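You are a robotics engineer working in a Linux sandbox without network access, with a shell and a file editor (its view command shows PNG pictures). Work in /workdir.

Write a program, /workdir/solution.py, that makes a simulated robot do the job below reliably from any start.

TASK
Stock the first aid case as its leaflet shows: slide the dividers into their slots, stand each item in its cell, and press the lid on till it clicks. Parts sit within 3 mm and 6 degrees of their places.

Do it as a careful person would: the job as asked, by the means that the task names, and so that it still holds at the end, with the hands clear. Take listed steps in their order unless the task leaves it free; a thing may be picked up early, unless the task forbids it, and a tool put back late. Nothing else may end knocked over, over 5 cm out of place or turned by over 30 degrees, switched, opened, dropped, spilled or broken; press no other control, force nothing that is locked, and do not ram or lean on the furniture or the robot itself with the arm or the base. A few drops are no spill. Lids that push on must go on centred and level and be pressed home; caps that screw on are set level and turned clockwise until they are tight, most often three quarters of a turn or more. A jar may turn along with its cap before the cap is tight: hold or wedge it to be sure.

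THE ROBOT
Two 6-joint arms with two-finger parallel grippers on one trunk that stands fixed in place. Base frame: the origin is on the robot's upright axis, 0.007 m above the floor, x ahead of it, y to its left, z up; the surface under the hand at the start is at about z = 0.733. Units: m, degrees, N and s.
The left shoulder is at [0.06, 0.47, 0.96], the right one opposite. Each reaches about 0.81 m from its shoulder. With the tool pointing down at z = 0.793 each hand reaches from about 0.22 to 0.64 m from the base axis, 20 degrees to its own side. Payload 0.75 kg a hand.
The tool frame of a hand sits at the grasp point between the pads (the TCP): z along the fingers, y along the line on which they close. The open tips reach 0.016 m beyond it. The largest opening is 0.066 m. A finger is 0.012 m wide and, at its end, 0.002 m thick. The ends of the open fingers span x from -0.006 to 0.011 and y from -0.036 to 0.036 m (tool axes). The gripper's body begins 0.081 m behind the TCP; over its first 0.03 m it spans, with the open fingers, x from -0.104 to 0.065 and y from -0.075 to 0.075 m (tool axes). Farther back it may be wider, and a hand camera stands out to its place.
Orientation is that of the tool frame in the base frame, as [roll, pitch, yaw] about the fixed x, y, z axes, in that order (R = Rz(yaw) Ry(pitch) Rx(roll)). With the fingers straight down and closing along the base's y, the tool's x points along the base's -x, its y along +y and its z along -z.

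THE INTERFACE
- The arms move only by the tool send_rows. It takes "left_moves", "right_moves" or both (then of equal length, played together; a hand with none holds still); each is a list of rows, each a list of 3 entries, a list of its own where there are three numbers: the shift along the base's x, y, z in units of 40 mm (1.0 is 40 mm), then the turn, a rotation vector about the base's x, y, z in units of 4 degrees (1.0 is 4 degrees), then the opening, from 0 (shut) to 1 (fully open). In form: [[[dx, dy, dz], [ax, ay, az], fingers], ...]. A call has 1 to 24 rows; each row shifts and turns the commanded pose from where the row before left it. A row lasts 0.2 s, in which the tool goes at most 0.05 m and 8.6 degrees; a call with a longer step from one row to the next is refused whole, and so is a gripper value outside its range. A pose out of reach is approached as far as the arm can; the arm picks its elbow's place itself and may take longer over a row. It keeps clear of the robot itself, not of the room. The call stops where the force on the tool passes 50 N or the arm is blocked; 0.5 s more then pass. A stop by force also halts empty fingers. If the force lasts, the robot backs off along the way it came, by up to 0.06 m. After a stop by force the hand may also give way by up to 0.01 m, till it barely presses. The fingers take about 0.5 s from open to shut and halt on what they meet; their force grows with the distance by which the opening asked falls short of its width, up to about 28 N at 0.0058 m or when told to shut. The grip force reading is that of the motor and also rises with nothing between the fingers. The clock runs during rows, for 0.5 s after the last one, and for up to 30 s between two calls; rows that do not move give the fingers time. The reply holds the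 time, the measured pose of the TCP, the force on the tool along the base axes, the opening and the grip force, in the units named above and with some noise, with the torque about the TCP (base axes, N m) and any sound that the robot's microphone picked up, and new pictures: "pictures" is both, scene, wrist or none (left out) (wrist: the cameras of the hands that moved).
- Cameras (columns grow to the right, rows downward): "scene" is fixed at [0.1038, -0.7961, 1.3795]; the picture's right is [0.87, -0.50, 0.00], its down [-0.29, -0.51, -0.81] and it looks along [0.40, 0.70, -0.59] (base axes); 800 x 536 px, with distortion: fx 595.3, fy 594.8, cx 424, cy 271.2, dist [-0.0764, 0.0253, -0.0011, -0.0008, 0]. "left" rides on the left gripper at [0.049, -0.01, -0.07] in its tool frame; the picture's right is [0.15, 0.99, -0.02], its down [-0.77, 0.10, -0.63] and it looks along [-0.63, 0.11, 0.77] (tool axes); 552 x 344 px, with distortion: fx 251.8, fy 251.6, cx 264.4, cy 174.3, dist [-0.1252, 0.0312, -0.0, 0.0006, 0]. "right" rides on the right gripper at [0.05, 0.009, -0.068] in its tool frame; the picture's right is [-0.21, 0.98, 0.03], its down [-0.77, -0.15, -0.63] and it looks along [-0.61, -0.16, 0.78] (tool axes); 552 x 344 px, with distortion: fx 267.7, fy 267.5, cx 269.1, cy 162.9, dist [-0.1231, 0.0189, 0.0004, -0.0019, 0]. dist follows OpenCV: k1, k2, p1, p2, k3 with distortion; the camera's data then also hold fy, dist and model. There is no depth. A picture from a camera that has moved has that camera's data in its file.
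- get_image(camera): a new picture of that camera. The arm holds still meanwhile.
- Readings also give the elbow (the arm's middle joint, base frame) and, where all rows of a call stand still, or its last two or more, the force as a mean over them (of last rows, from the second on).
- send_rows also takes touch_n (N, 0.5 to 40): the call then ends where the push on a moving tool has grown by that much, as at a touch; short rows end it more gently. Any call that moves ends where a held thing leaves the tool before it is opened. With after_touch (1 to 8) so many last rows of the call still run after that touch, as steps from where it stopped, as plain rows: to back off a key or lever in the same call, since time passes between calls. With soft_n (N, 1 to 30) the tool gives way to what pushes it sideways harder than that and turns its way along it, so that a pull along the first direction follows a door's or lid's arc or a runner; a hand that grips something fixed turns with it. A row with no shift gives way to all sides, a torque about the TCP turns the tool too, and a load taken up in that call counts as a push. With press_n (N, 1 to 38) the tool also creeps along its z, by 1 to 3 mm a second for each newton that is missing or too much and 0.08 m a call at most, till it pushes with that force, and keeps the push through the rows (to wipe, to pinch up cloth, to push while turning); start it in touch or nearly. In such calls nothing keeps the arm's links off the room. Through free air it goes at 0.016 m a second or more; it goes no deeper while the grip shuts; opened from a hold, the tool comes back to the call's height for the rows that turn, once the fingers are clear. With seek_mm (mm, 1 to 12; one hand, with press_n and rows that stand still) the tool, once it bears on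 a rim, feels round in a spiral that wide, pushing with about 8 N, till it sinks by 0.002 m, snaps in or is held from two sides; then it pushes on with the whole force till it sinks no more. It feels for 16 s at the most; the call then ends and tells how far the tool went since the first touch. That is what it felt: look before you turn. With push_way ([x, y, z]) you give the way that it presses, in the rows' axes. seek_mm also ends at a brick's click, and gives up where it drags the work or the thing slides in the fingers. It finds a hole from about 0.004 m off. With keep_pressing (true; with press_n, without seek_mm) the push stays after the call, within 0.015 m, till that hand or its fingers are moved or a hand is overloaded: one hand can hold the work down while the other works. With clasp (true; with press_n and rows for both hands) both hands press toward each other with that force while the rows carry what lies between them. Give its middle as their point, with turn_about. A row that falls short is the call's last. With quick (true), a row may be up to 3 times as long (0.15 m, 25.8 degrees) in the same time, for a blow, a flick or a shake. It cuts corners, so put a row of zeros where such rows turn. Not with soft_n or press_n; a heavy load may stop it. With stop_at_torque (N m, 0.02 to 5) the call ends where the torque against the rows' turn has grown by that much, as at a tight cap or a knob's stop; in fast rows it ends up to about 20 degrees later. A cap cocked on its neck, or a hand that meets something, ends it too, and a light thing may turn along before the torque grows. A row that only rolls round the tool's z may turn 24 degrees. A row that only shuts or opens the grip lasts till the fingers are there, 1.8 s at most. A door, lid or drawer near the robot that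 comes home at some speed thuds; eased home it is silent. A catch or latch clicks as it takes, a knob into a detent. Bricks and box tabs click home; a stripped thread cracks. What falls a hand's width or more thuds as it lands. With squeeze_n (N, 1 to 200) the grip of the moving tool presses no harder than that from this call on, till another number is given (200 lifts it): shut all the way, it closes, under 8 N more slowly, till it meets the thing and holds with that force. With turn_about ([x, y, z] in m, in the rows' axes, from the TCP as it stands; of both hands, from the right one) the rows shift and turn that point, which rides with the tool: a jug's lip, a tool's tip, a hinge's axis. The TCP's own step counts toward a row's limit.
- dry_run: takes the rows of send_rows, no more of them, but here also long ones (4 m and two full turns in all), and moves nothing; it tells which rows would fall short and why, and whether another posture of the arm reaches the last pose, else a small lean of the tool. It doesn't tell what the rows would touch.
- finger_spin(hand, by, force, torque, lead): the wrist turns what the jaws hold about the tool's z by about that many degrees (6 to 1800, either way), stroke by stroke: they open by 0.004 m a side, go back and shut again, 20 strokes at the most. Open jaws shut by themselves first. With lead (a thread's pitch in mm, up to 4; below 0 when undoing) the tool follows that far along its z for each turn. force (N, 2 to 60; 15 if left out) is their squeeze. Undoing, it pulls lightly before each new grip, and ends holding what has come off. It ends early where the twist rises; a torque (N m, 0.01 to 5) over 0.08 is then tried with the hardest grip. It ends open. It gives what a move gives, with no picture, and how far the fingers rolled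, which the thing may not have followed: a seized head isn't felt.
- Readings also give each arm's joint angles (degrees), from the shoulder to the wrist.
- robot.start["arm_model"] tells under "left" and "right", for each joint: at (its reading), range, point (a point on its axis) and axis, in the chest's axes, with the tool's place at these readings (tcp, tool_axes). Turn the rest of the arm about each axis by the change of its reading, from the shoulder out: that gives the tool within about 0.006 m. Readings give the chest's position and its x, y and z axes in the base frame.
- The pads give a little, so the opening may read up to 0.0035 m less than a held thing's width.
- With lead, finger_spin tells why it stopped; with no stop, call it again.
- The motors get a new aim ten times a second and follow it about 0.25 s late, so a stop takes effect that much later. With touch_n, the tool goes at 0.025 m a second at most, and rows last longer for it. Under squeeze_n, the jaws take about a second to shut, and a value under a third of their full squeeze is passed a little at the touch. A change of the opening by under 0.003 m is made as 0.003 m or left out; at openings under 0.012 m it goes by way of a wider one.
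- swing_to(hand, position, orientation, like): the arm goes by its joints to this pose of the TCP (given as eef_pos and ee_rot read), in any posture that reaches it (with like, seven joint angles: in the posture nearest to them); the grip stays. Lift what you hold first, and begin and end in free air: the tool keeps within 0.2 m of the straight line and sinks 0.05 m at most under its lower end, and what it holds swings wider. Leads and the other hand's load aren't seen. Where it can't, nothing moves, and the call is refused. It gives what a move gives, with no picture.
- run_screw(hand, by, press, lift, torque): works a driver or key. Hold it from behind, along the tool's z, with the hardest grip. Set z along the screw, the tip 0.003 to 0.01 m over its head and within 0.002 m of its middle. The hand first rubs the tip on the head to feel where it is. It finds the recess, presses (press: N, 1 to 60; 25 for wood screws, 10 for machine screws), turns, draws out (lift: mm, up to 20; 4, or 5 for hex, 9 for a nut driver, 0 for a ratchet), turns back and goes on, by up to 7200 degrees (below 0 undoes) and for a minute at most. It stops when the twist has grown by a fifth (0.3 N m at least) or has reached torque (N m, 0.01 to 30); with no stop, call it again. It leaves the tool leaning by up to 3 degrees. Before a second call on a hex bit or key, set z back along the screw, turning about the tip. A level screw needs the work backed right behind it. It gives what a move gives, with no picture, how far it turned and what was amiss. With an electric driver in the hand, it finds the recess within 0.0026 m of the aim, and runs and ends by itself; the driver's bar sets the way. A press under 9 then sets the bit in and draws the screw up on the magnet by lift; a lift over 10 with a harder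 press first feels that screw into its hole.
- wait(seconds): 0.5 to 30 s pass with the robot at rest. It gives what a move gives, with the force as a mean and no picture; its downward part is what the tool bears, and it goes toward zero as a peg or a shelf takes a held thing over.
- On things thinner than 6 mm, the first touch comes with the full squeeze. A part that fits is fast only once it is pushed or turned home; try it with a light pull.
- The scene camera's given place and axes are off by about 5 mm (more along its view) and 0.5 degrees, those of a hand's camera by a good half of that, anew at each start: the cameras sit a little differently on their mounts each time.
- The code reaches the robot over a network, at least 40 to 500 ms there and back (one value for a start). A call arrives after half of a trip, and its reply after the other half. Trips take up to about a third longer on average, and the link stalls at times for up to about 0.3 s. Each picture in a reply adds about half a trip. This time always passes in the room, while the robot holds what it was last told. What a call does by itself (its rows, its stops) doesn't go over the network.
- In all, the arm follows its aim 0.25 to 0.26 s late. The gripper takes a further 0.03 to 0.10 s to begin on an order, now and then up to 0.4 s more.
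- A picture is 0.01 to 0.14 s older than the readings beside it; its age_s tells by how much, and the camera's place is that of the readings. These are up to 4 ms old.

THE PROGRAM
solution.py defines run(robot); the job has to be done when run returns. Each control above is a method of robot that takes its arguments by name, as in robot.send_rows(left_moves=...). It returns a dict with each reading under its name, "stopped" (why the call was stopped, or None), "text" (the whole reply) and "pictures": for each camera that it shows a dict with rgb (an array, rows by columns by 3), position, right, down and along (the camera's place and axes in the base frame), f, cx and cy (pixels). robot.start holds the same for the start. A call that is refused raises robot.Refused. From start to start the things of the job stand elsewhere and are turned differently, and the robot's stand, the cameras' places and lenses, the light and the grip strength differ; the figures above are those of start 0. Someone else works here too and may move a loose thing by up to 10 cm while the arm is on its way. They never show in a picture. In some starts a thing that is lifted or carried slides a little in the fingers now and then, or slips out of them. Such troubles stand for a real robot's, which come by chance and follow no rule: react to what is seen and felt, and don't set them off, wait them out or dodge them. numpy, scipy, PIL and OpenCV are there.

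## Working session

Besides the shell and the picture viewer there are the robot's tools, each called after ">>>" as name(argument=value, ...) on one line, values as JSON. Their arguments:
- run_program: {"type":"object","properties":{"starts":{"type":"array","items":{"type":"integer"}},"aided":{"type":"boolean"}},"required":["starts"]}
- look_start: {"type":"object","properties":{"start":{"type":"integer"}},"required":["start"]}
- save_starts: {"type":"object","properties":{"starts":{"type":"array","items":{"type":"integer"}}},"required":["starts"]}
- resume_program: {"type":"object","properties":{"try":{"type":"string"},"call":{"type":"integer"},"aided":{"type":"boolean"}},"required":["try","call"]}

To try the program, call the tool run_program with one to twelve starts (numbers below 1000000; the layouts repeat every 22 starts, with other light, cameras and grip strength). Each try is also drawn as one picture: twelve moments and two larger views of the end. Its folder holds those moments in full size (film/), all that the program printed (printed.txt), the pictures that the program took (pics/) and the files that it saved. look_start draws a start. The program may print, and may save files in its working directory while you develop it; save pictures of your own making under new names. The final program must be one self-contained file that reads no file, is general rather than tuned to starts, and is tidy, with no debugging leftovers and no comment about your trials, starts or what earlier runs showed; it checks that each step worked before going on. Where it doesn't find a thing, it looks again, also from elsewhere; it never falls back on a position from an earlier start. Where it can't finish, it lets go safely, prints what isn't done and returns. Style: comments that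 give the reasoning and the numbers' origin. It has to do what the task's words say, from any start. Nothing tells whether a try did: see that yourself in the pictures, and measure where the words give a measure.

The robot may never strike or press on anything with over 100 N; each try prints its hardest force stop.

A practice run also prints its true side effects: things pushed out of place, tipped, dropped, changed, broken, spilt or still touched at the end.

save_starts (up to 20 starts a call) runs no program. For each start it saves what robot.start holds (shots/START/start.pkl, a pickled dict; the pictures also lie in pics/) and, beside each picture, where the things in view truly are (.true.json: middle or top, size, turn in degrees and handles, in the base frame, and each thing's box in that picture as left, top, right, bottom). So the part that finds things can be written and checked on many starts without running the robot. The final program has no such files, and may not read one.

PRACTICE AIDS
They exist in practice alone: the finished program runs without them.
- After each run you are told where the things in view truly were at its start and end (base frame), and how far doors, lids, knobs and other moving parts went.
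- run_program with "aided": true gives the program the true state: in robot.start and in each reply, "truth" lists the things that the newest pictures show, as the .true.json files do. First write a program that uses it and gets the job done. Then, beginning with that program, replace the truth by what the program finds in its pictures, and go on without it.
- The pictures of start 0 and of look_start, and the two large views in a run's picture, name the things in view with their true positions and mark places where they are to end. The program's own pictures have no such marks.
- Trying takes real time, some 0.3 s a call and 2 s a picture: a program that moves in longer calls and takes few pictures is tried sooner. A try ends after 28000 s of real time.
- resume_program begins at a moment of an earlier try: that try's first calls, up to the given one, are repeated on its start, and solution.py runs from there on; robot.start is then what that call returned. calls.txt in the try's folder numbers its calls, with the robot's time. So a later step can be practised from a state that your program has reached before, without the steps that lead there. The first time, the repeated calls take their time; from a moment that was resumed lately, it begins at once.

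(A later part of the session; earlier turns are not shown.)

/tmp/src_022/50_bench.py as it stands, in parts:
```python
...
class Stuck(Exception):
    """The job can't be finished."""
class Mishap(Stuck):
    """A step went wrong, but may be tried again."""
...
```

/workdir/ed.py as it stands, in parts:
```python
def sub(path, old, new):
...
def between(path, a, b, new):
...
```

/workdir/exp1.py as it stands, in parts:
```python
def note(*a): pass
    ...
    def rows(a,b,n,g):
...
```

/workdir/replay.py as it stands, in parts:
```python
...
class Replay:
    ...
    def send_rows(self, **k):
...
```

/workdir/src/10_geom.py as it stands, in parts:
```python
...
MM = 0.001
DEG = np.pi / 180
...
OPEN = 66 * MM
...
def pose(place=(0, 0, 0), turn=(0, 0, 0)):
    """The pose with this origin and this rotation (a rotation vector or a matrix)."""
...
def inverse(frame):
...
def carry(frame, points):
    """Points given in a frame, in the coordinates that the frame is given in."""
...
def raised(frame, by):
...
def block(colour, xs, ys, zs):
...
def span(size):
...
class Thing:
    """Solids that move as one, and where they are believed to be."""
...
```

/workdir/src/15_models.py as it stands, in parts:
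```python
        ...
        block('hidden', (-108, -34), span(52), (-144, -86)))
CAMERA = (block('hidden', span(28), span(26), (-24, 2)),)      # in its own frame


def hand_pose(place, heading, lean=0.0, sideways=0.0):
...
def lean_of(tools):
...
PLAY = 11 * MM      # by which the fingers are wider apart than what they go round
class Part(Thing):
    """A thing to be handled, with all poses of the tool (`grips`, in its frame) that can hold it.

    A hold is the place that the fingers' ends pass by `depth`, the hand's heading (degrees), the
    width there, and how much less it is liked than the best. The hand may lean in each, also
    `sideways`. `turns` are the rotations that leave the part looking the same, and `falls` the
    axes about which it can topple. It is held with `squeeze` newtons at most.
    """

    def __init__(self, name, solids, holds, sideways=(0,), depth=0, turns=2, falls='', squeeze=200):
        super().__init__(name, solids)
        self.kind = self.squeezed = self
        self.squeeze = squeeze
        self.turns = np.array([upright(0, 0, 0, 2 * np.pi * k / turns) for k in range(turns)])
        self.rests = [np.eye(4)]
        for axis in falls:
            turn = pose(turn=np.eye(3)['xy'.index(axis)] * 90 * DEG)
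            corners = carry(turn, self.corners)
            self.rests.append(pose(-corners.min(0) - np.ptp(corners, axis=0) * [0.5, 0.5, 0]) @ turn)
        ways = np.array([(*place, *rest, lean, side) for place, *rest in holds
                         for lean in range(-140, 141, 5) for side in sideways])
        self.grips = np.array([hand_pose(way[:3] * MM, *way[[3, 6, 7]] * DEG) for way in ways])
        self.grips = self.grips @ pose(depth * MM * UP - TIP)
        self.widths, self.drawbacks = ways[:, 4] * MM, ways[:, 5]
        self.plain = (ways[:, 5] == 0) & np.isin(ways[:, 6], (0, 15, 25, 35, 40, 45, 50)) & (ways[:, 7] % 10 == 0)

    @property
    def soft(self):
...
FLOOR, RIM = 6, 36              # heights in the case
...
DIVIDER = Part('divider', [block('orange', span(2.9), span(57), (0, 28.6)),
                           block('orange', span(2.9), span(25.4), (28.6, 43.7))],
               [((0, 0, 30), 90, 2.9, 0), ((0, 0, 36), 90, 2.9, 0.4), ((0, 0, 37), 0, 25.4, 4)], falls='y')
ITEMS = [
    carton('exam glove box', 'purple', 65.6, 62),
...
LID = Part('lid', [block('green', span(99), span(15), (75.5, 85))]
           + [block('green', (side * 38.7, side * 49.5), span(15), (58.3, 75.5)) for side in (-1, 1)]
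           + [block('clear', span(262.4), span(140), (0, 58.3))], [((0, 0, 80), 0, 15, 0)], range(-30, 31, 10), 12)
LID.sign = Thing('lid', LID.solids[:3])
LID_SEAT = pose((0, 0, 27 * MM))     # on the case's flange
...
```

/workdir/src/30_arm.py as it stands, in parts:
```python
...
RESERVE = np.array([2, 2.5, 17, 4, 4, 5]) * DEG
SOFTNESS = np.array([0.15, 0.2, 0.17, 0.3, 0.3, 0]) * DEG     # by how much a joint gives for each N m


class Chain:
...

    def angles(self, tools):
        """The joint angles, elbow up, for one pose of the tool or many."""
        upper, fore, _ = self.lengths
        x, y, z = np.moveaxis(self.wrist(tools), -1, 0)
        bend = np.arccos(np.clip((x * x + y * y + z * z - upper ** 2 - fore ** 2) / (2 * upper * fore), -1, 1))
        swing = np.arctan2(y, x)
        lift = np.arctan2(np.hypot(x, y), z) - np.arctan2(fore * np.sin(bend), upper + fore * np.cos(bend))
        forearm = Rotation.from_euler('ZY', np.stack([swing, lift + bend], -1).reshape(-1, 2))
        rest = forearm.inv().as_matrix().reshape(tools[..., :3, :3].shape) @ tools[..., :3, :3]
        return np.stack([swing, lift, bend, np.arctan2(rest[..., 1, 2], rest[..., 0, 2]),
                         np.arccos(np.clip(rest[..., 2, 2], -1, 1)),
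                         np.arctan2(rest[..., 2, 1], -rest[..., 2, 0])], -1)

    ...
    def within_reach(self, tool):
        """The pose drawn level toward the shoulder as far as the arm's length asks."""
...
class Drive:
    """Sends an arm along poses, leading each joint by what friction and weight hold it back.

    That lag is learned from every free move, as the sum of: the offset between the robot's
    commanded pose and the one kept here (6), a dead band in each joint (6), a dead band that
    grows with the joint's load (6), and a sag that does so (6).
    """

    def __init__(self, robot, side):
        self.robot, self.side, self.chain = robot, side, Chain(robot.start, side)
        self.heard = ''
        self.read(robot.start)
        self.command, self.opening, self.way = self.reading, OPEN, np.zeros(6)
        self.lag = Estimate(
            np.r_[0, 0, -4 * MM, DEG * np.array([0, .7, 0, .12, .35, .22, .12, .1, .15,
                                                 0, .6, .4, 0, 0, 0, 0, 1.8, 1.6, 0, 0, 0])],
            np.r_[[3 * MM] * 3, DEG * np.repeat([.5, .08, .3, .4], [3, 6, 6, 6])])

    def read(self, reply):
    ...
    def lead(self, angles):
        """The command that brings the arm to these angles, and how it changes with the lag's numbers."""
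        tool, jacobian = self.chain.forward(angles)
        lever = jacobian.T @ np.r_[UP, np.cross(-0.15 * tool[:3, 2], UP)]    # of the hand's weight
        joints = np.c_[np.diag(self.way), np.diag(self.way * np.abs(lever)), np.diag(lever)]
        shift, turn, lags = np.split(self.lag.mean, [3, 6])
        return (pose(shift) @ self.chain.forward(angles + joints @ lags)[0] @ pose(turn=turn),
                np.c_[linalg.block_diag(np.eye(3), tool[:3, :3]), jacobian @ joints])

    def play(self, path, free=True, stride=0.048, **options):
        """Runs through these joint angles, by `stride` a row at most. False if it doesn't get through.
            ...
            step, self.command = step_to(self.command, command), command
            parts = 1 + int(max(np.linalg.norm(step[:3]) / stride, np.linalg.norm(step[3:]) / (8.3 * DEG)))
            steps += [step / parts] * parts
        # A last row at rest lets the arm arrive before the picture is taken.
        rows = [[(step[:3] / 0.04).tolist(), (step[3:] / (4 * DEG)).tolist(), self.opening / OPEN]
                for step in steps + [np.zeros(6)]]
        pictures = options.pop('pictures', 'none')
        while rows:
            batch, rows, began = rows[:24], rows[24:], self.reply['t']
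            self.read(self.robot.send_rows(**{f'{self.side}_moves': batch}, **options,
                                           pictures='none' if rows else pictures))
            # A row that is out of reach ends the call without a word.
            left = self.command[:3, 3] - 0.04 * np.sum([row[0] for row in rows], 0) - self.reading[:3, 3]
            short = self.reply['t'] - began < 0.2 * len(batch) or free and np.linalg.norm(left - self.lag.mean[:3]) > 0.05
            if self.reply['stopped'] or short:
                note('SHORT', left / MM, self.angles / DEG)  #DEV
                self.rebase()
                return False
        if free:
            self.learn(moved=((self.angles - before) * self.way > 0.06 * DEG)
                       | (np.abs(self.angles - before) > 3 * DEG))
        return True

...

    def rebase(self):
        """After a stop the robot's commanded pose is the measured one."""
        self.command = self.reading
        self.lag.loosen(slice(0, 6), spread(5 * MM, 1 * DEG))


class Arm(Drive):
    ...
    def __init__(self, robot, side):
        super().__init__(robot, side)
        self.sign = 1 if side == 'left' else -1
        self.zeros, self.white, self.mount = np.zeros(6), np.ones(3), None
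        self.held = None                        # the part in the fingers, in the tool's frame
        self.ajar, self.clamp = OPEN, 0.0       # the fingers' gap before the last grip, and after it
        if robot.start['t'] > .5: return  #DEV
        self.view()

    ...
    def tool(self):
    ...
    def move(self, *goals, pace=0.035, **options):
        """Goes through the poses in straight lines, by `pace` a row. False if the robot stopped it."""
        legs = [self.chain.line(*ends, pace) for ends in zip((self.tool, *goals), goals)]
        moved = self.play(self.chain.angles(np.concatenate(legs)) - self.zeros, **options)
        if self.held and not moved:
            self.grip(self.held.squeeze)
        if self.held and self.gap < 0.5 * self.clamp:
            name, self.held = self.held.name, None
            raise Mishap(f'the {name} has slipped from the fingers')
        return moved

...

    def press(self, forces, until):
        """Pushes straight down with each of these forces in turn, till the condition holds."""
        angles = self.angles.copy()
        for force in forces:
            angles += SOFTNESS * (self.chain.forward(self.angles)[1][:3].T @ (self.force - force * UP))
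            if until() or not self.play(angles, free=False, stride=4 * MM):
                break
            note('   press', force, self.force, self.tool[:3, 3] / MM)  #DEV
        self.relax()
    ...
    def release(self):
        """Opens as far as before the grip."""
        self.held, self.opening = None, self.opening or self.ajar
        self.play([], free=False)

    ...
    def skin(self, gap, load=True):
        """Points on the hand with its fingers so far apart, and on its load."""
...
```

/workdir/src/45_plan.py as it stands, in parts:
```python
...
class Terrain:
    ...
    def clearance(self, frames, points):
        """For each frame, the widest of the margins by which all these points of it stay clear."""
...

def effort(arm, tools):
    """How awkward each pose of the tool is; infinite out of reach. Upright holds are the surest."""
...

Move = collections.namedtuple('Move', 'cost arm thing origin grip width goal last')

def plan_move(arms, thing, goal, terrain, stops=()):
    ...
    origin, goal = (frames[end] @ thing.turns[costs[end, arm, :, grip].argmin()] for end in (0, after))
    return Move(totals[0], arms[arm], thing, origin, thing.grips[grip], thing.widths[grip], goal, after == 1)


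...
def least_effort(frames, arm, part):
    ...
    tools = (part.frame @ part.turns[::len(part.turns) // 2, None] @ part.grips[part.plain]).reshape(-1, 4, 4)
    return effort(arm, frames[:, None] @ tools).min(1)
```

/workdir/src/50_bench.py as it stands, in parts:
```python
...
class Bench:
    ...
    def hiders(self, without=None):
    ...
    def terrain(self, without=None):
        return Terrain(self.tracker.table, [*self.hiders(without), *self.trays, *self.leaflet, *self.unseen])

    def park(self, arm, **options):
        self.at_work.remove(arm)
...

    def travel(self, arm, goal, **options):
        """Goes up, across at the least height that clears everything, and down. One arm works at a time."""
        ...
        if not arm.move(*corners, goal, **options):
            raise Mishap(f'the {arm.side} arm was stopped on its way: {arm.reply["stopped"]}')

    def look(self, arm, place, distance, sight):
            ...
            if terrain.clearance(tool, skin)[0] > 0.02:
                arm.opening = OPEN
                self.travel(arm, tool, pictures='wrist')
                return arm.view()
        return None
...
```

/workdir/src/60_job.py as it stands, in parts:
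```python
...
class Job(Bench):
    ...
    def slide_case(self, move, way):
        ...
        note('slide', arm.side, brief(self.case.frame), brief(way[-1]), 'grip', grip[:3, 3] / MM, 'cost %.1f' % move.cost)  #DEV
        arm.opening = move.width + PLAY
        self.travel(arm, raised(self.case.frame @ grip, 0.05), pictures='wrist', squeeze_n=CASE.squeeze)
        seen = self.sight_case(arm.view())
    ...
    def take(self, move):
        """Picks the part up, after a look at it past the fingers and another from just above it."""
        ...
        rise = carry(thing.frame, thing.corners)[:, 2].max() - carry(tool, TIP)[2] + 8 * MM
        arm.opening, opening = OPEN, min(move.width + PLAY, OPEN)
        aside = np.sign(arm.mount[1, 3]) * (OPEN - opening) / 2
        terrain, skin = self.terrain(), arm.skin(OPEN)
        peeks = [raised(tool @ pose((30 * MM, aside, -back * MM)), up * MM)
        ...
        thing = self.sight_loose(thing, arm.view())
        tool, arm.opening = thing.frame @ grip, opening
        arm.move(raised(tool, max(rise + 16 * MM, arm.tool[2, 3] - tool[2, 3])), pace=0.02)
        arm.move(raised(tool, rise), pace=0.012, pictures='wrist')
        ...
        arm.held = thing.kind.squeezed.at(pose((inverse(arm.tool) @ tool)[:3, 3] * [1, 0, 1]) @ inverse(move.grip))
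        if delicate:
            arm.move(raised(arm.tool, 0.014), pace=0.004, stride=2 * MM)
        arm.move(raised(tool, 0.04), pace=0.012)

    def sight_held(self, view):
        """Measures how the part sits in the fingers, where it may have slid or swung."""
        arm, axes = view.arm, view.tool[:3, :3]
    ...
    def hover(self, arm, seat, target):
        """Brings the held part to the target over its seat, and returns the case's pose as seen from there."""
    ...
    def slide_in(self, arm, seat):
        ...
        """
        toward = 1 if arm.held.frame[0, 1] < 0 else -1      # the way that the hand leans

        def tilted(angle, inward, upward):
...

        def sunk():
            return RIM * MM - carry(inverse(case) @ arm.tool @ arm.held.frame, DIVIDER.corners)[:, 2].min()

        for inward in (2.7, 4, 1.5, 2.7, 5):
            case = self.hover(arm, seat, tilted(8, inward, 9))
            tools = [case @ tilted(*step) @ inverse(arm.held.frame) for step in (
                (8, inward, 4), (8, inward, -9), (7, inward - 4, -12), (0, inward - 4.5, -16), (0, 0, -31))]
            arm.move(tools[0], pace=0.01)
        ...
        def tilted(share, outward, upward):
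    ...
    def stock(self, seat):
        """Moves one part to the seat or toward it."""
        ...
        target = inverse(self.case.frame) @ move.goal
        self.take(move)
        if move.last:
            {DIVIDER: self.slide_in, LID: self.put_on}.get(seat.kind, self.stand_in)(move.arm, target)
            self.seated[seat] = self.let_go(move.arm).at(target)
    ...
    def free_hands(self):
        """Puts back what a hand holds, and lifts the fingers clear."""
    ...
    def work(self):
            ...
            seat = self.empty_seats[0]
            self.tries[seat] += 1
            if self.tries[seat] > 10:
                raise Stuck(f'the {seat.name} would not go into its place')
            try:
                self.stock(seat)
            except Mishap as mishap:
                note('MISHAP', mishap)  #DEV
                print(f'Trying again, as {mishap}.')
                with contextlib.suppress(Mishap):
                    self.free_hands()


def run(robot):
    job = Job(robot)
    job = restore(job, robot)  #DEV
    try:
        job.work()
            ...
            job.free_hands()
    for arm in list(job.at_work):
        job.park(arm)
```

```bash
cd /workdir && python3 - <<'E'
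from ed import *
A='src/30_arm.py'; M='src/15_models.py'; P='src/45_plan.py'; B='src/50_bench.py'; J='src/60_job.py'
sub(A,"""SOFTNESS = np.array([0.15, 0.2, 0.17, 0.3, 0.3, 0]) * DEG     # by how much a joint gives for each N m
""","""SOFTNESS = np.array([0.15, 0.2, 0.17, 0.3, 0.3, 0]) * DEG     # by how much a joint gives at least for each N m
EASY_LEVER = 0.51       # up to this the shoulder's motor bears the lid with ease
""")
sub(A,"""    def angles(self, tools):
""","""    def lever(self, tools):
        \"\"\"How far out from the shoulder the hand's weight hangs.\"\"\"
        return np.linalg.norm(tools[..., :2, :] @ [0, 0, -0.15, 1] - self.shoulder[:2], axis=-1)

    def angles(self, tools):
""")
sub(A,"""    grows with the joint's load (6), and a sag that does so (6).
""","""    grows with the joint's load (6), a sag that does so (6), and what a held weight (1) adds to these.
""")
sub(A,"""0, 1.8, 1.6, 0, 0, 0])],
            np.r_[[3 * MM] * 3, DEG * np.repeat([.5, .08, .3, .4], [3, 6, 6, 6])])""","""0, 1.8, 1.6, 0, 0, 0]), 0],
            np.r_[[3 * MM] * 3, DEG * np.repeat([.5, .08, .3, .4], [3, 6, 6, 6]), 0])""")
sub(A,"""        joints = np.c_[np.diag(self.way), np.diag(self.way * np.abs(lever)), np.diag(lever)]
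""","""        laden = (lever + 0.27 * self.way * np.abs(lever)) * 0.45 * DEG       # for each newton
        joints = np.c_[np.diag(self.way), np.diag(self.way * np.abs(lever)), np.diag(lever), laden]
""")
between(A,"            batch, rows, began = rows[:24]","                self.rebase()\n","""            batch, rows = rows[:24], rows[24:]
            try:
                self.read(self.robot.send_rows(**{f'{self.side}_moves': batch}, **options,
                                               pictures='none' if rows else pictures))
            except self.robot.Refused as refusal:
                raise Stuck(f'the robot refused a move ({refusal})') from None
            if self.reply['stopped'] or 'out of reach' in self.reply['text']:
                note('SHORT', self.angles / DEG, self.reply['text'].partition('out of reach')[2][35:110])  #DEV
""")
sub(A,"""    def rebase(self):
""","""    def bear(self, weight):
        \"\"\"Expects a load of very roughly so many newtons from now on.\"\"\"
        self.lag.covariance[-1] = self.lag.covariance[:, -1] = 0
        self.lag.mean[-1], self.lag.covariance[-1, -1] = weight, weight ** 2

    def rebase(self):
""")
sub(A,"""            name, self.held = self.held.name, None
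""","""            name, self.held = self.held.name, None
            self.bear(0)
""")
sub(A,"""        self.held, self.opening = None, self.opening or self.ajar
""","""        if self.held: note('   weight %.2f' % self.lag.mean[-1])  #DEV
        self.held, self.opening = None, self.opening or self.ajar
        self.bear(0)
""")
sub(A,"""    def press(self, forces, until):
""","""    def draw_in(self):
        \"\"\"Far out, a heavy load can stall the shoulder. So the arm folds slowly, if need be wrist first.\"\"\"
        for _ in range(5):
            before = self.angles
            if self.chain.lever(self.tool) < EASY_LEVER:
                return
            self.play(before + np.array([0, -7, 7, 0, 0, 0]) * DEG, free=False, stride=5 * MM)
            note('   draw in', self.angles / DEG, self.force, '%.3f' % self.chain.lever(self.tool))  #DEV
            if self.angles[1] > before[1] - 3 * DEG:
                self.play(self.angles + np.array([0, 0, -4, 0, 12, 0]) * DEG, free=False, stride=5 * MM)

    def press(self, forces, until):
""")
# models
sub(M,"""CAMERA = (block('hidden', span(28), span(26), (-24, 2)),)      # in its own frame
""","""CAMERA = (block('hidden', span(28), span(26), (-24, 2)),)      # in its own frame
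DECK = Thing('deck', [block('hidden', (0, 180), span(1400), (0, 835))], np.eye(4))      # that the arms stand on
""")
sub(M,"""It is held with `squeeze` newtons at most.
""","""It is held with `squeeze` newtons at most, and weighs about `weight`.
""")
sub(M,"falls='', squeeze=200):","falls='', squeeze=200, weight=0.3):")
sub(M,"        self.squeeze = squeeze\n","        self.squeeze, self.weight = squeeze, weight\n")
sub(M,"""        self.widths, self.drawbacks = ways[:, 4] * MM, ways[:, 5]
""","""        self.widths, self.drawbacks = ways[:, 4] * MM, ways[:, 5]
        # Fingers that lean sideways need more room on their way down.
        self.openings = self.widths + PLAY + 3 * depth * MM * np.abs(ways[:, 7] * DEG)
""")
sub(M,"((0, 0, 37), 0, 25.4, 4)], falls='y')","((0, 0, 37), 0, 25.4, 4)],\n               falls='y', weight=0.05)")
sub(M,"[((0, 0, 80), 0, 15, 0)], range(-30, 31, 10), 12)","\n           [((0, 0, 80), 0, 15, 0)], range(-30, 31, 10), depth=12, weight=2.5)")
sub(M,"(0, 58.3))], \n","(0, 58.3))],\n")
# plan
between(P,"def effort(arm, tools):","Move = ",'''def effort(arm, part, tools):
    """How awkward it is to hold the part in each pose of the tool; infinite out of reach.

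    Upright holds are the surest, and what has been tried in vain is shunned.
    """
    lean, sideways = lean_of(tools), np.arcsin(np.clip(tools[..., 2, 1], -1, 1))
    out = np.full(lean.shape, np.inf)
    fair = (np.abs(lean) < 53 * DEG) & (np.abs(sideways) < 35 * DEG)
    if fair.any():
        tools = tools[fair]
        slack, roll = arm.chain.slack(tools), arm.chain.angles(tools)[:, 5]
        costs = np.exp(-np.abs(slack) / (6 * DEG)) + 0.3 * (roll / np.pi) ** 2
        costs += part.weight * (np.maximum(arm.chain.lever(tools) - EASY_LEVER, 0) / 0.07) ** 2
        for tried in arm.tried:
            costs += 1.5 * np.exp(-np.sum(((tools - tried) / [0.4, 0.4, 0.4, 0.05]) ** 2, (1, 2)))
        out[fair] = np.where(slack > 0, costs, np.inf)
    return out + (lean / (40 * DEG)) ** 2 + (sideways / (20 * DEG)) ** 2


def grip_costs(arm, part, frame, terrain):
    """For each turn of the part at this pose and each grip, how awkward or cramped that is for the hand."""
    flat = np.ptp(carry(frame, part.corners)[:, 2]) < 10 * MM       # the fingers may then touch the ground
    tools = (raised(frame, 10 * MM * flat) @ part.turns)[:, None] @ part.grips
    costs = effort(arm, part, tools) + part.drawbacks / 2
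    for opening in np.unique(part.openings):
        chosen = np.isfinite(costs) & (part.openings == opening)
        with np.errstate(divide='ignore'):
            costs[chosen] += 2 * MM / terrain.clearance(tools[chosen], arm.skin(opening))
    return costs


''')
sub(P,"'cost arm thing origin grip width goal last'","'cost arm thing origin grip width opening goal last'")
sub(P,"thing.grips[grip], thing.widths[grip], goal, after == 1)","thing.grips[grip], thing.widths[grip],\n                thing.openings[grip], goal, after == 1)")
sub(P,"effort(arm, frames[:, None] @ tools)","effort(arm, part, frames[:, None] @ tools)")
sub(A,"""        self.ajar, self.clamp = OPEN, 0.0 """,'''        self.tried = []                         # poses in which it has tried to hold the present part
        self.ajar, self.clamp = OPEN, 0.0 ''')
# bench
sub(B,"[*self.hiders(without), *self.trays,","[DECK, *self.hiders(without), *self.trays,")
between(B,"    def park(self, arm","    def travel",'''    def park(self, arm):
        up = arm.chain.within_reach(raised(arm.tool, max(0, self.tracker.table + 0.2 - arm.tool[2, 3])))
        if not arm.move(up, arm.home):
            raise Mishap(f'the {arm.side} arm was stopped on its way')
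        self.at_work.remove(arm)

''')
sub(B,"""was stopped on its way: {arm.reply["stopped"]}')""","""was stopped on its way')""")
# job
sub(J,"arm.opening = move.width + PLAY\n","arm.opening = move.opening\n")
sub(J,"""        arm.opening, opening = OPEN, min(move.width + PLAY, OPEN)
        aside = np.sign(arm.mount[1, 3]) * (OPEN - opening) / 2
""","""        arm.opening = OPEN
        aside = np.sign(arm.mount[1, 3]) * (OPEN - move.opening) / 2
""")
sub(J,"thing.frame @ grip, opening\n","thing.frame @ grip, move.opening\n")
sub(J,"""        if delicate:
""","""        arm.bear(thing.weight)
        if delicate:
""")
sub(J,"""        arm.move(raised(tool, 0.04), pace=0.012)
""","""        arm.move(raised(tool, 0.04), pace=0.012)
        if thing.kind is LID:
            arm.draw_in()
""")
between(J,"        toward = 1 if arm.held.frame[0, 1]","        def sunk","""        def tilted(end, angle, inward, upward):
            corner = np.array([0, end * DIVIDER.size[1] / 2, 0])
            shift = np.array([0, end * (0.65 - inward), RIM - FLOOR + upward]) * MM
            return seat @ pose(corner + shift, (-end * angle * DEG, 0, 0)) @ pose(-corner)

        def ease(end):
            \"\"\"The corner on the camera's side goes first, unless the other is easier to reach.\"\"\"
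            slack = arm.chain.slack(self.case.frame @ tilted(end, 8, 0, 0) @ inverse(arm.held.frame))
            return min(slack, 0), end * arm.held.frame[0, 1]

""")
sub(J,"""        for inward in (2.7, 4, 1.5, 2.7, 5):
            case = self.hover(arm, seat, tilted(8, inward, 9))
            tools = [case @ tilted(*step)""","""        for inward in (2.7, 4, 1.5, 2.7, 5):
            end = max((1, -1), key=ease)
            case = self.hover(arm, seat, tilted(end, 8, inward, 9))
            tools = [case @ tilted(end, *step)""")
sub(J,"""        self.take(move)
        if move.last:
""","""        move.arm.tried += [move.origin @ move.grip, move.goal @ move.grip]
        self.take(move)
        if move.last:
""")
between(J,"            self.tries[seat] += 1\n","def run(robot)","""            self.tries[seat] += 1
            if self.tries[seat] > 10:
                raise Stuck(f'the {seat.name} would not go into its place')
            if self.tries[seat] == 1:
                self.left.tried, self.right.tried = [], []
            if self.tries[seat] % 3 == 0:       # another place for the case may help
                self.stations.clear()
            try:
                self.free_hands()
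                self.stock(seat)
            except Mishap as mishap:
                note('MISHAP', mishap)  #DEV
                print(f'Trying again, as {mishap}.')


""")
sub(J,"""    for arm in list(job.at_work):
        job.park(arm)
""","""    for arm in list(job.at_work):
        with contextlib.suppress(Stuck):
            job.park(arm)
""")
E
grep -n "PLAY\|effort(" src/*.py t_plan.py | head -20; ./build.sh dev; cat t_plan.py | head -50
```

```text
src/15_models.py:38:PLAY = 11 * MM      # by which the fingers are wider apart than what they go round
src/15_models.py:66:        self.openings = self.widths + PLAY + 3 * depth * MM * np.abs(ways[:, 7] * DEG)
src/45_plan.py:58:def effort(arm, part, tools):
src/45_plan.py:81:    costs = effort(arm, part, tools) + part.drawbacks / 2
src/45_plan.py:152:    efforts = np.minimum([least_effort(frames, *task) for task in tasks], 20)
src/45_plan.py:169:def least_effort(frames, arm, part):
src/45_plan.py:172:    return effort(arm, part, frames[:, None] @ tools).min(1)
t_plan.py:18:        print(' ',S[:2,3],'%.0f'%(yaw_of(S)/DEG),'max %.1f move %.1f'%(max(least_effort(S[None],*t)[0] for t in tasks),m),end='')
2064 solution.py
from dev import *
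import dev; dev.note=lambda *a:0
L=pickle.load(open('cal/leaflets.pkl','rb')); P={p.name:p for p in ITEMS+[LID]}; P['case divider']=DIVIDER
for n in map(int,sys.argv[1:]):
    V,c,tr,arms=load(n); z=c['case'][2,3]; T=pickle.load(open(f'cal/trays{n}.pkl','rb')); trays=[TRAYS[h].at(upright(*T[h][:2,3],z,yaw_of(T[h]))) for h in T]
    loose=[P[t[0]].at(t[1]) for t in pickle.load(open(f'cal/things{n}.pkl','rb')) if t[3]>.5]
    for v in V:
        if v.tag=='leaflet':
            r=read_drawing(v,Fit(LEAFLET.at(L[n]),[v],(),np.diag(spread(3*MM,.5*DEG)),(3,2)).thing)
            if r: seats=r
    case=CASE.at(c['case']); fix=trays+[LEAFLET.at(L[n])]; t0=time.time()
    borders=ConvexHull(np.concatenate([carry(t.frame,t.corners) for t in (*trays,case)])[:,:2]).equations
    print(n,end=':')
    for tasks in ([(arms['right'],s) for s in seats[:8]],[(arms['left'],s) for s in seats[8:]]+[(arms['right'],LID.at(LID_SEAT))]):
        ob=Terrain(0,fix+loose+[t.at(pose((0,.007,0))@t.frame) for t in trays if t.place[1]<case.place[1] and len(tasks)==8]); S=plan_station(case,tasks,ob,borders); S=case.frame if S is None else S
        r=ob.room(np.array([case.frame]+plan_slide(case.frame,S,ob)),FOOT)/MM; print(' room %.0f %.0f'%(r[0],r[1:].min()),end='')
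        m=plan_move(list(arms.values()),case,S,Terrain(z,fix+loose)).cost-3
        print(' ',S[:2,3],'%.0f'%(yaw_of(S)/DEG),'max %.1f move %.1f'%(max(least_effort(S[None],*t)[0] for t in tasks),m),end='')
        case=CASE.at(S); loose=[t for t in loose if t.name!='divider']
    print('  %.1fs'%(time.time()-t0))
```

>>> run_program(starts=[12,62,71,72], aided=true)

```text
start 12: the program ran to its end; ended at 1091 s after 433 calls; force stops 0; side effects: none; picture: runs/030_start12/film.png
truly, at the start (base frame, m): first aid case middle [0.533, 0.135, 0.767], turned -82.0 degrees; case divider middle [0.4, -0.086, 0.775], turned 91.0 degrees; case divider middle [0.4, -0.137, 0.775], turned 93.0 degrees; case divider middle [0.395, -0.205, 0.775], turned 96.0 degrees; case divider middle [0.393, -0.263, 0.775], turned 99.0 degrees; case divider middle [0.454, -0.073, 0.775], turned 87.0 degrees; case divider middle [0.477, -0.157, 0.775], turned 92.0 degrees; case divider middle [0.474, -0.237, 0.775], turned 72.0 degrees; case divider middle [0.456, -0.297, 0.775], turned 83.0 degrees; eye wash bottle middle [0.434, 0.376, 0.787], turned -127.0 degrees; burn gel jar middle [0.465, 0.523, 0.781], turned 114.0 degrees; bandage strip box middle [0.543, 0.363, 0.786], turned -102.0 degrees; gauze pad box middle [0.529, 0.544, 0.782], turned 144.0 degrees; elastic bandage middle [0.368, 0.33, 0.781]; exam glove box middle [0.526, 0.43, 0.784], turned 102.0 degrees; iodine bottle middle [0.433, 0.478, 0.788], turned 38.0 degrees
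truly, at the end (base frame, m): first aid case middle [0.433, 0.054, 0.767], turned 2.0 degrees; case divider middle [0.382, 0.087, 0.777], turned -178.0 degrees; case divider middle [0.482, 0.091, 0.777], turned -178.0 degrees; case divider middle [0.532, 0.093, 0.777], turned -178.0 degrees; case divider middle [0.51, 0.022, 0.777], turned -177.0 degrees; case divider middle [0.432, 0.089, 0.777], turned -178.0 degrees; case divider middle [0.36, 0.017, 0.777], turned -178.0 degrees; case divider middle [0.41, 0.018, 0.777], turned -177.0 degrees; case divider middle [0.435, 0.019, 0.777], turned -178.0 degrees; eye wash bottle middle [0.334, 0.014, 0.789], turned -153.0 degrees; burn gel jar middle [0.385, 0.016, 0.783], turned 53.0 degrees; bandage strip box middle [0.421, 0.019, 0.788], turned -178.0 degrees; gauze pad box middle [0.471, 0.02, 0.784], turned -178.0 degrees; elastic bandage middle [0.535, 0.023, 0.782]; exam glove box middle [0.344, 0.085, 0.786], turned -178.0 degrees; iodine bottle middle [0.407, 0.087, 0.79], turned -5.0 degrees
Trying again, as the lid is not where it was.
The case is stocked and its lid has clicked home.
calls 433 cpu 86

start 62: the program ran to its end; ended at 1145 s after 427 calls; force stops 12, the hardest at 50 N; side effects: aid lid is still touched; picture: runs/030_start62/film.png
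truly, at the start (base frame, m): first aid case middle [0.498, 0.106, 0.767], turned -62.0 degrees; case divider middle [0.379, -0.151, 0.775], turned 102.0 degrees; case divider middle [0.403, -0.209, 0.775], turned 129.0 degrees; case divider middle [0.427, -0.291, 0.775], turned 111.0 degrees; case divider middle [0.444, -0.333, 0.775], turned 117.0 degrees; case divider middle [0.452, -0.155, 0.775], turned 119.0 degrees; case divider middle [0.459, -0.232, 0.775], turned 103.0 degrees; case divider middle [0.463, -0.258, 0.775], turned 98.0 degrees; case divider middle [0.524, -0.339, 0.775], turned 111.0 degrees; eye wash bottle middle [0.292, 0.314, 0.787], turned -23.0 degrees; burn gel jar middle [0.342, 0.498, 0.781], turned -1.0 degrees; bandage strip box middle [0.462, 0.318, 0.786], turned 46.0 degrees; gauze pad box middle [0.416, 0.51, 0.782], turned -106.0 degrees; elastic bandage middle [0.296, 0.469, 0.78]; exam glove box middle [0.441, 0.404, 0.784], turned 110.0 degrees; iodine bottle middle [0.347, 0.422, 0.788], turned -82.0 degrees
truly, at the end (base frame, m): first aid case middle [0.356, 0.041, 0.767], turned -69.0 degrees; case divider middle [0.389, 0.054, 0.777], turned 111.0 degrees; case divider middle [0.297, 0.098, 0.777], turned 111.0 degrees; case divider middle [0.315, 0.052, 0.777], turned 111.0 degrees; case divider middle [0.371, 0.1, 0.777], turned -69.0 degrees; case divider middle [0.426, -0.04, 0.777], turned 112.0 degrees; case divider middle [0.351, -0.042, 0.777], turned 111.0 degrees; case divider middle [0.324, 0.029, 0.777], turned 111.0 degrees; case divider middle [0.407, 0.007, 0.777], turned 111.0 degrees; eye wash bottle middle [0.282, 0.122, 0.789], turned -49.0 degrees; burn gel jar middle [0.307, 0.074, 0.783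], turned -51.0 degrees; bandage strip box middle [0.317, 0.041, 0.788], turned -69.0 degrees; gauze pad box middle [0.337, -0.007, 0.784], turned 111.0 degrees; elastic bandage middle [0.359, -0.064, 0.782]; exam glove box middle [0.359, 0.135, 0.786], turned 111.0 degrees; iodine bottle middle [0.386, 0.077, 0.79], turned -80.0 degrees
Trying again, as the cotton ball jar has slipped from the fingers.
Trying again, as the right arm was stopped on its way.
Trying again, as the right arm was stopped on its way.
Trying again, as the right arm was stopped on its way.
Trying again, as the right arm was stopped on its way.
Trying again, as the right arm was stopped on its way.
Trying again, as the right arm was stopped on its way.
Trying again, as the right arm was stopped on its way.
Trying again, as the right arm was stopped on its way.
Trying again, as the right arm was stopped on its way.
Trying again, as the right arm was stopped on its way.
Not done, as the lid would not go into its place. Still to be put in place: lid.
calls 427 cpu 82

start 71: the program ran to its end; ended at 1310 s after 554 calls; force stops 0; side effects: none; picture: runs/030_start71/film.png
truly, at the start (base frame, m): first aid case middle [0.589, -0.019, 0.76], turned -103.0 degrees; case divider middle [0.376, -0.16, 0.768], turned 73.0 degrees; case divider middle [0.361, -0.253, 0.768], turned 67.0 degrees; case divider middle [0.327, -0.321, 0.768], turned 62.0 degrees; case divider middle [0.311, -0.34, 0.768], turned 66.0 degrees; case divider middle [0.454, -0.193, 0.768], turned 63.0 degrees; case divider middle [0.408, -0.237, 0.768], turned 87.0 degrees; case divider middle [0.417, -0.303, 0.768], turned 78.0 degrees; case divider middle [0.375, -0.369, 0.768], turned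 80.0 degrees; eye wash bottle middle [0.527, 0.411, 0.78], turned 34.0 degrees; burn gel jar middle [0.516, 0.359, 0.774], turned -78.0 degrees; bandage strip box middle [0.57, 0.213, 0.779], turned 81.0 degrees; gauze pad box middle [0.662, 0.381, 0.775], turned 77.0 degrees; elastic bandage middle [0.488, 0.25, 0.773]; exam glove box middle [0.663, 0.299, 0.777], turned -18.0 degrees; iodine bottle middle [0.594, 0.437, 0.781], turned -174.0 degrees
truly, at the end (base frame, m): first aid case middle [0.446, 0.028, 0.76], turned -75.0 degrees; case divider middle [0.479, 0.037, 0.77], turned 105.0 degrees; case divider middle [0.505, -0.06, 0.77], turned 105.0 degrees; case divider middle [0.411, 0.02, 0.77], turned 105.0 degrees; case divider middle [0.431, -0.053, 0.77], turned 105.0 degrees; case divider middle [0.466, 0.086, 0.77], turned 105.0 degrees; case divider middle [0.392, 0.092, 0.77], turned 105.0 degrees; case divider middle [0.492, -0.011, 0.77], turned 105.0 degrees; case divider middle [0.405, 0.044, 0.77], turned 105.0 degrees; eye wash bottle middle [0.386, 0.118, 0.782], turned -89.0 degrees; burn gel jar middle [0.399, 0.067, 0.776], turned -126.0 degrees; bandage strip box middle [0.408, 0.033, 0.781], turned 107.0 degrees; gauze pad box middle [0.422, -0.017, 0.777], turned -75.0 degrees; elastic bandage middle [0.436, -0.078, 0.775]; exam glove box middle [0.459, 0.123, 0.779], turned -75.0 degrees; iodine bottle middle [0.473, 0.062, 0.783], turned 125.0 degrees
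Trying again, as the alcohol wipe box cannot be put in as it is held.
Trying again, as the cold spray can has slipped from the fingers.
The case is stocked and its lid has clicked home.
calls 554 cpu 91

start 72: the program ran to its end; ended at 1059 s after 437 calls; force stops 0; side effects: none; picture: runs/030_start72/film.png
truly, at the start (base frame, m): first aid case middle [0.481, 0.113, 0.76], turned -85.0 degrees; case divider middle [0.287, -0.081, 0.768], turned 71.0 degrees; case divider middle [0.282, -0.163, 0.768], turned 89.0 degrees; case divider middle [0.281, -0.243, 0.768], turned 98.0 degrees; case divider middle [0.28, -0.291, 0.768], turned 89.0 degrees; case divider middle [0.343, -0.122, 0.768], turned 88.0 degrees; case divider middle [0.327, -0.149, 0.768], turned 83.0 degrees; case divider middle [0.354, -0.242, 0.768], turned 91.0 degrees; case divider middle [0.345, -0.279, 0.768], turned 98.0 degrees; eye wash bottle middle [0.311, 0.333, 0.78], turned 130.0 degrees; burn gel jar middle [0.402, 0.531, 0.774], turned 97.0 degrees; bandage strip box middle [0.416, 0.316, 0.779], turned 78.0 degrees; gauze pad box middle [0.478, 0.524, 0.775], turned -95.0 degrees; elastic bandage middle [0.328, 0.416, 0.774]; exam glove box middle [0.478, 0.402, 0.777], turned -177.0 degrees; iodine bottle middle [0.337, 0.528, 0.781], turned -128.0 degrees
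truly, at the end (base frame, m): first aid case middle [0.364, 0.051, 0.76], turned -7.0 degrees; case divider middle [0.319, 0.092, 0.77], turned -7.0 degrees; case divider middle [0.434, 0.007, 0.77], turned 173.0 degrees; case divider middle [0.467, 0.074, 0.77], turned -7.0 degrees; case divider middle [0.418, 0.08, 0.77], turned -7.0 degrees; case divider middle [0.335, 0.02, 0.77], turned 173.0 degrees; case divider middle [0.36, 0.017, 0.77], turned 173.0 degrees; case divider middle [0.368, 0.086, 0.77], turned 173.0 degrees; case divider middle [0.285, 0.026, 0.77], turned 173.0 degrees; eye wash bottle middle [0.26, 0.027, 0.782], turned 140.0 degrees; burn gel jar middle [0.31, 0.022, 0.776], turned 58.0 degrees; bandage strip box middle [0.345, 0.018, 0.781], turned 173.0 degrees; gauze pad box middle [0.396, 0.011, 0.777], turned 173.0 degrees; elastic bandage middle [0.456, 0.006, 0.775]; exam glove box middle [0.281, 0.098, 0.779], turned 173.0 degrees; iodine bottle middle [0.344, 0.088, 0.783], turned -169.0 degrees
The case is stocked and its lid has clicked home.
calls 437 cpu 79
```

```bash
cd /workdir && cat sm.py ev.py; python3 ev.py 030 2>&1 | tail -20 | cut -c1-400
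```

```text
"""sm.py RUN [-v]: anomalies in tries' logs"""
import sys, re, glob, math, numpy as np
verbose = '-v' in sys.argv
for pat in (a for a in sys.argv[1:] if a != '-v'):
  for f in sorted(glob.glob(f'/workdir/runs/{pat}*/log.txt'), key=lambda f: int(f.split('start')[1].split('/')[0])):
    print('==', f.split('/')[-2]); what = prev = ''
    for l in open(f):
        w = l.split(); t = re.sub(r'\s+', ' ', l.strip()).replace('[ ', '[')
        if len(w) < 2: continue
        k = w[1]; odd = False
        if k == 'take':
            m = re.match(r'(\d+) take (.*) (left|right) .* cost (\S+) .*axis \[(.*)\]', t)
            what = '%s %s c%s L%.0f' % (m[2][:9], m[3][0], m[4], math.degrees(math.acos(min(1, -float(m[5].split()[2]) / 100))))
        elif k == 'fit' and w[2] in ('before', 'held'): odd = float(w[-3][1:]) < .5; t = ' '.join(w[:3] + w[-3:])
        elif k == 'in' and w[2] == 'hand':
            v = np.abs(np.array(t[t.index('[') + 1:t.index(']')].split(), float)); odd = v[:3].max() > 4 or v[3:].max() > 5; t = t[:t.index(']')]
        elif k == 'shift': v = np.abs(np.array(t[t.index('[') + 1:t.index(']')].split(), float)); odd = v[:2].max() > 7
        elif k == 'corner': odd = float(w[2]) < 3
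        elif k == 'half': odd = float(w[2]) < 9
        elif k == 'SEAT':
            v = np.abs(np.array(t[t.index('[') + 1:t.index(']')].split(), float)); odd = np.linalg.norm(v[:3]) > 2.3 and w[2] != prev; prev = w[2] if odd else prev
        elif k == 'surprise': odd = float(w[2]) > 6; t = ' '.join(w[:3])
        else: odd = k.isupper() and k != 'CHECKPOINT' or k == 'missing' and w[2] != '[]' or 'Error' in l
        if odd: print('  %s | %s' % (t[:150], what))
"""ev.py FOLDER: things that moved by themselves, and slips in the hand (aided tries)"""
import sys, pickle, glob, numpy as np
from scipy.optimize import linear_sum_assignment as lsa
from scipy.spatial.transform import Rotation
def inhand(t, r, s): return Rotation.from_euler('xyz', r[s + '_ee_rot'], degrees=True).inv().apply(np.subtract(t['centre'], r[s + '_eef_pos']))
mm = lambda v: str((np.array(v) * 1000).round().astype(int).tolist()).replace(' ', '')
for fo in (f.split('/')[-1] for a in sys.argv[1:] for f in sorted(glob.glob('/workdir/runs/' + a + '*' * ('start' not in a)))):
    start, R = pickle.load(open(f'/workdir/runs/{fo}/replies.pkl', 'rb')); last = start['truth']; prev = start; out = []
    for i, (_, k, r) in enumerate(R, 1):
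        T = r.get('truth') or last; case = [t for t in T + last if t['name'] == 'first aid case'][:1]
        gripped = lambda t, d: [s for s in ('left', 'right') if r[s + '_finger_gap'] < .05 and np.linalg.norm(inhand(t, r, s)) < d]
        sliding = case and any(abs(r[s + '_finger_gap'] - .0198) < .002 or abs(r[s + '_finger_gap'] - .003) < .002 and r[s + '_eef_pos'][2] - case[0]['centre'][2] < .024 for s in gripped(case[0], .16))
        for name in {t['name'] for t in T}:
            A, B = ([t for t in X if t['name'] == name] for X in (last, T))
            if not A or len(A) != len(B): continue
            D = np.array([[np.linalg.norm(np.subtract(a['centre'], b['centre'])) for b in B] for a in A])
            for a, b in zip(*lsa(D ** .5)):
                held = [s for s in gripped(B[b], .04) if np.linalg.norm(inhand(A[a], prev, s)) < .04]
                incase = case and name != 'first aid case' and np.linalg.norm(np.subtract(A[a]['centre'], case[0]['centre'])) < .135 and abs(A[a]['centre'][2] - B[b]['centre'][2]) < .003
                if held and not sliding:
                    d = inhand(B[b], r, held[0]) - inhand(A[a], prev, held[0])
                    if np.linalg.norm(d) > .003 + .04 * D[a, b]: out.append('%d %s slides %s' % (i, name[:12], mm(d)))
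                elif D[a, b] > .006 and not incase and not (sliding and name == 'first aid case'): out.append('%d %s %s->%s t%s' % (i, name[:12], mm(A[a]['centre']), mm(B[b]['centre']), B[b].get('tilt')))
        last, prev = T, r
    print(fo, '; '.join(out[:14]))
030_start12 60 case divider slides [7,1,1]; 97 case divider slides [0,3,1]; 112 case divider slides [12,-10,4]; 113 case divider slides [-10,5,-4]; 114 case divider slides [5,7,0]
030_start62 136 case divider slides [-4,1,-4]
030_start71 34 first aid ca [589,-19,760]->[577,-16,760] t0; 35 first aid ca [577,-16,760]->[564,-15,760] t0; 36 first aid ca [564,-15,760]->[557,-20,760] t0; 37 first aid ca [557,-20,760]->[548,-19,760] t0; 38 first aid ca [548,-19,760]->[531,-17,760] t0; 39 first aid ca [531,-17,760]->[516,-16,760] t0; 40 first aid ca [516,-16,760]->[505,-16,760] t0; 41 first aid ca [505,-16,760]->[491,-18,760] 
030_start72 28 first aid ca [481,113,760]->[420,139,760] t0; 58 case divider slides [1,1,3]; 113 case divider slides [10,0,-20]; 125 case divider slides [-3,-1,1]; 180 case divider slides [-1,-1,-3]; 199 case divider slides [-1,-1,-3]; 225 iodine bottl slides [-1,1,-3]; 369 gauze pad bo slides [0,-1,-3]
```

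```bash
cd /workdir && grep -A32 "take lid" runs/030_start62/log.txt | head -36 | tr -s ' ' | cut -c1-140; grep -n "station" runs/030_start62/log.txt | tr -s ' ' | cut -c1-120
```

```text
389 take lid right (601.6 -197.6 752.0 y109.9 t0.0) cost 3.7 tip [ 2.1 -4. 68.9] axis [ 17.4 -33.7 -92.5]
392 fit before (601.4 -195.8 752.7 y110.0 t0.5) s0.78 c1.00 n195
392 shift [-0.2 1.8 0.8 0.2 0.4 0.2]
394 fit before (600.4 -197.3 753.5 y110.0 t0.6) s0.75 c1.00 n159
394 shift [-1. -1.5 0.8 -0.1 0.1 -0.1]
395 settle [ 0.4 1.4 -2.8 -0.4 0.1 -0. ]
396 feel [ 2.1 1.1 -2.1 -0.8 0. 0.1]
397 settle [ 0.5 0.2 -2.1 -0.7 0. -0.1]
399 gap 16.3 22.5
401 draw in [ 24.1 47.6 58.2 11.3 55.2 -90.3] [18.6 8.1 -8.8] 0.531
402 draw in [ 24. 40.5 65.6 10.8 55.1 -90.2] [18.2 8.4 -7. ] 0.503
403 fit held (416.3 40.3 848.8 y110.5 t0.6) s0.69 c0.97 n162
403 in hand [ 0.6 -0.8 0.1 -0.4 -0.5 0.2]
403 fit case (360.4 36.2 750.7 y-69.6 t1.1) s0.70 c1.00 n172
403 surprise 1.8
404 STOPPED stopped in row 6 (right hand): the force on the tool passed its limit at 50 N (the readings are from after the stop); the comman
404 SHORT [ 58.2 53.8 43.3 -3. 64.7 -50.9] 
405 MISHAP the right arm was stopped on its way
405 CHECKPOINT 1 cpu 82
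405 SET DOWN (600.4 -197.3 753.5 y110.0 t0.6)
406 STOPPED stopped in row 5 (right hand): the force on the tool passed its limit at 50 N (the readings are from after the stop); the comman
406 SHORT [ 57.3 53.9 42.4 -3. 66.1 -51.4] 
407 MISHAP the right arm was stopped on its way
407 CHECKPOINT 1 cpu 82
407 SET DOWN (600.4 -197.3 753.5 y110.0 t0.6)
408 STOPPED stopped in row 6 (right hand): the force on the tool passed its limit at 50 N (the readings are from after the stop); the comman
408 SHORT [ 57.2 53.9 41.3 -3.5 67.8 -51.9] 
409 MISHAP the right arm was stopped on its way
409 CHECKPOINT 1 cpu 82
409 SET DOWN (600.4 -197.3 753.5 y110.0 t0.6)
410 STOPPED stopped in row 5 (right hand): the force on the tool passed its limit at 50 N (the readings are from after the stop); the comman
410 SHORT [ 58.4 54. 41.9 -4.2 67.1 -51.5] 
411 MISHAP the right arm was stopped on its way
59: 27 station (370.5 39.8 748.9 y-68.9 t0.0) room [27. 26.2 25.1 24.8 24.2 23.3 22.8 22.1 22.3]
```

```bash
cd /workdir && for s in 12 62 71 72; do grep " weight " runs/030_start$s/log.txt | awk '{printf "%s ", $3}'; echo; grep "draw in" runs/030_start$s/log.txt | tr -s ' '; done; python3 sm.py 030 | grep -v "SHORT\|STOPPED\|was stopped\|SET DOWN" | cut -c1-130 | head -70
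```

```text
0.07 0.05 0.05 0.04 0.03 0.05 0.03 0.04 0.30 0.19 0.17 0.31 -0.45 0.22 0.38 0.28 0.32 0.17 0.98 
411 draw in [ 17.9 55.1 47.9 38.9 77.8 -83.9] [20.2 5.4 -3.4] 0.545
412 draw in [ 17.9 48.1 55. 38.9 77.7 -84.1] [17.7 6.1 -3.4] 0.521
413 draw in [ 17.9 41. 61.8 38.5 77.6 -84. ] [11.4 3.3 -3.1] 0.495
0.05 0.06 0.05 0.02 0.05 0.04 0.05 0.05 0.46 0.51 0.19 0.23 0.38 0.09 0.20 0.22 0.16 0.10 
401 draw in [ 24.1 47.6 58.2 11.3 55.2 -90.3] [18.6 8.1 -8.8] 0.531
402 draw in [ 24. 40.5 65.6 10.8 55.1 -90.2] [18.2 8.4 -7. ] 0.503
0.04 0.04 0.04 0.04 0.04 0.05 0.04 0.05 0.25 0.36 0.14 0.26 0.11 0.35 0.30 0.35 0.26 0.19 0.15 0.51 0.51 0.53 0.17 0.55 2.02 
0.05 0.04 0.03 0.03 0.04 0.05 0.05 0.05 0.37 0.42 0.01 0.39 0.20 0.01 0.27 0.46 0.07 0.16 -0.09 1.31 
== 030_start12
  384 fit held s0.48 c0.96 n97 | elastic b l c3.0 L30
  396 fit before s0.30 c0.89 n186 | lid r c7.7 L45
  396 MISHAP the lid is not where it was | lid r c7.7 L45
  396 SEARCH ['lid'] [620.2 -209. 893. ] | lid r c7.7 L45
  401 SEAT elastic bandage [-1.8 -1.7 -0.6 -0.8 1.6 1.3] s0.59 c0.91 | lid r c7.7 L45
  415 fit held s0.43 c0.97 n156 | lid r c6.3 L41
  415 in hand [-1.3 5.1 0.2 4. 0.1 -1.  | lid r c6.3 L41
  416 fit held s0.49 c0.99 n159 | lid r c6.3 L41
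  429 TEXT heard: snap | lid r c6.3 L41
== 030_start62
  238 MISHAP the cotton ball jar has slipped from the fingers | cotton ba l c0.8 L5
  240 SEARCH ['cotton ball jar'] [294.9 366.1 884.1] | cotton ba l c0.8 L5
  378 fit held s0.48 c0.82 n167 | elastic b l c1.6 L15
  379 fit held s0.49 c0.83 n164 | elastic b l c1.6 L15
  383 fit held s0.43 c0.81 n113 | elastic b l c1.6 L15
  387 SEAT elastic bandage [-1.2 3.6 -0.1 -0.1 0.7 0.1] s0.58 c0.85 | elastic b l c1.6 L15
== 030_start71
  289 in hand [-2.3 -0.3 0.6 0.1 7.2 -0.2 | alcohol w l c5.4 L41
  289 MISHAP the alcohol wipe box cannot be put in as it is held | alcohol w l c5.4 L41
  318 SEAT alcohol wipe box [1.5 1.8 0.1 -0. -0.2 0.4] s0.88 c0.95 | alcohol w l c6.2 L33
  402 fit held s0.37 c0.77 n182 | elastic b l c2.7 L30
  403 fit held s0.45 c0.84 n180 | elastic b l c2.7 L30
  410 LAG 22 [2.5 -3.7 32. -2.2 -1.7 0.2] [-50.1 69.6 36.8 -17.4 48.6 27.6] | elastic b l c2.7 L30
  411 SEAT elastic bandage [-0.5 4.2 -0.2 0.4 -0.3 -0.8] s0.56 c0.90 | elastic b l c2.7 L30
  413 UNSEATED elastic bandage | elastic b l c2.7 L30
  434 SEAT iodine bottle [-0.6 2.8 -0. 0.2 0.1 0.3] s0.70 c0.85 | elastic b r c1.2 L10
  434 SEAT cold spray can [2.6 4.7 -0.2 -0.3 0.1 -0.1] s0.72 c0.84 | elastic b r c1.2 L10
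  434 SEAT burn gel jar [1.4 2.2 -0.2 -0.5 0.7 -0.4] s0.72 c0.97 | elastic b r c1.2 L10
  434 SEAT elastic bandage [-2.8 1. -0.2 0. -0.4 2.1] s0.62 c0.91 | elastic b r c1.2 L10
  435 SEAT iodine bottle [-0.7 3.2 -0.3 0.6 0.4 -0.2] s0.63 c0.89 | elastic b r c1.2 L10
  435 SEAT cold spray can [2.3 4.7 -0.3 -0.3 0.4 -0.3] s0.79 c0.87 | elastic b r c1.2 L10
  435 SEAT alcohol wipe box [0.1 -2.2 0.8 0.3 -0.8 -6.4] s0.87 c0.87 | elastic b r c1.2 L10
  435 SEAT burn gel jar [1.1 2.2 0.1 -0.3 0.9 -0.7] s0.71 c0.94 | elastic b r c1.2 L10
  436 SEAT iodine bottle [-0.5 2.8 -0.1 0.1 -0.2 0.2] s0.68 c0.87 | elastic b r c1.2 L10
  436 SEAT cold spray can [2.9 4.7 -0.7 -0.6 -0. 1.2] s0.81 c0.88 | elastic b r c1.2 L10
  436 SEAT burn gel jar [1.3 2.2 0.2 -0.4 0.5 -0.9] s0.75 c0.83 | elastic b r c1.2 L10
  436 UNSEATED iodine bottle | elastic b r c1.2 L10
  436 UNSEATED cold spray can | elastic b r c1.2 L10
  436 UNSEATED alcohol wipe box | elastic b r c1.2 L10
  436 UNSEATED burn gel jar | elastic b r c1.2 L10
  464 MISHAP the cold spray can has slipped from the fingers | cold spra r c2.6 L20
  466 SEARCH ['cold spray can'] [506. -38. 893.3] | cold spra r c2.6 L20
  531 SEAT elastic bandage [-3. 1.1 -0.3 0.3 0.2 1. ] s0.64 c0.90 | burn gel  l c1.1 L5
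  550 TEXT heard: snap | lid r c3.5 L31
== 030_start72
  28 CASE NOT SEEN | 
  29 surprise 30.3 | 
  289 SEAT alcohol wipe box [-2.9 0.2 0.2 -0.1 -0.4 0.4] s0.87 c0.96 | alcohol w l c0.9 L10
  291 UNSEATED alcohol wipe box | alcohol w l c0.9 L10
  399 fit held s0.47 c0.95 n94 | elastic b l c1.7 L15
  432 TEXT heard: snap | lid r c2.5 L18
```

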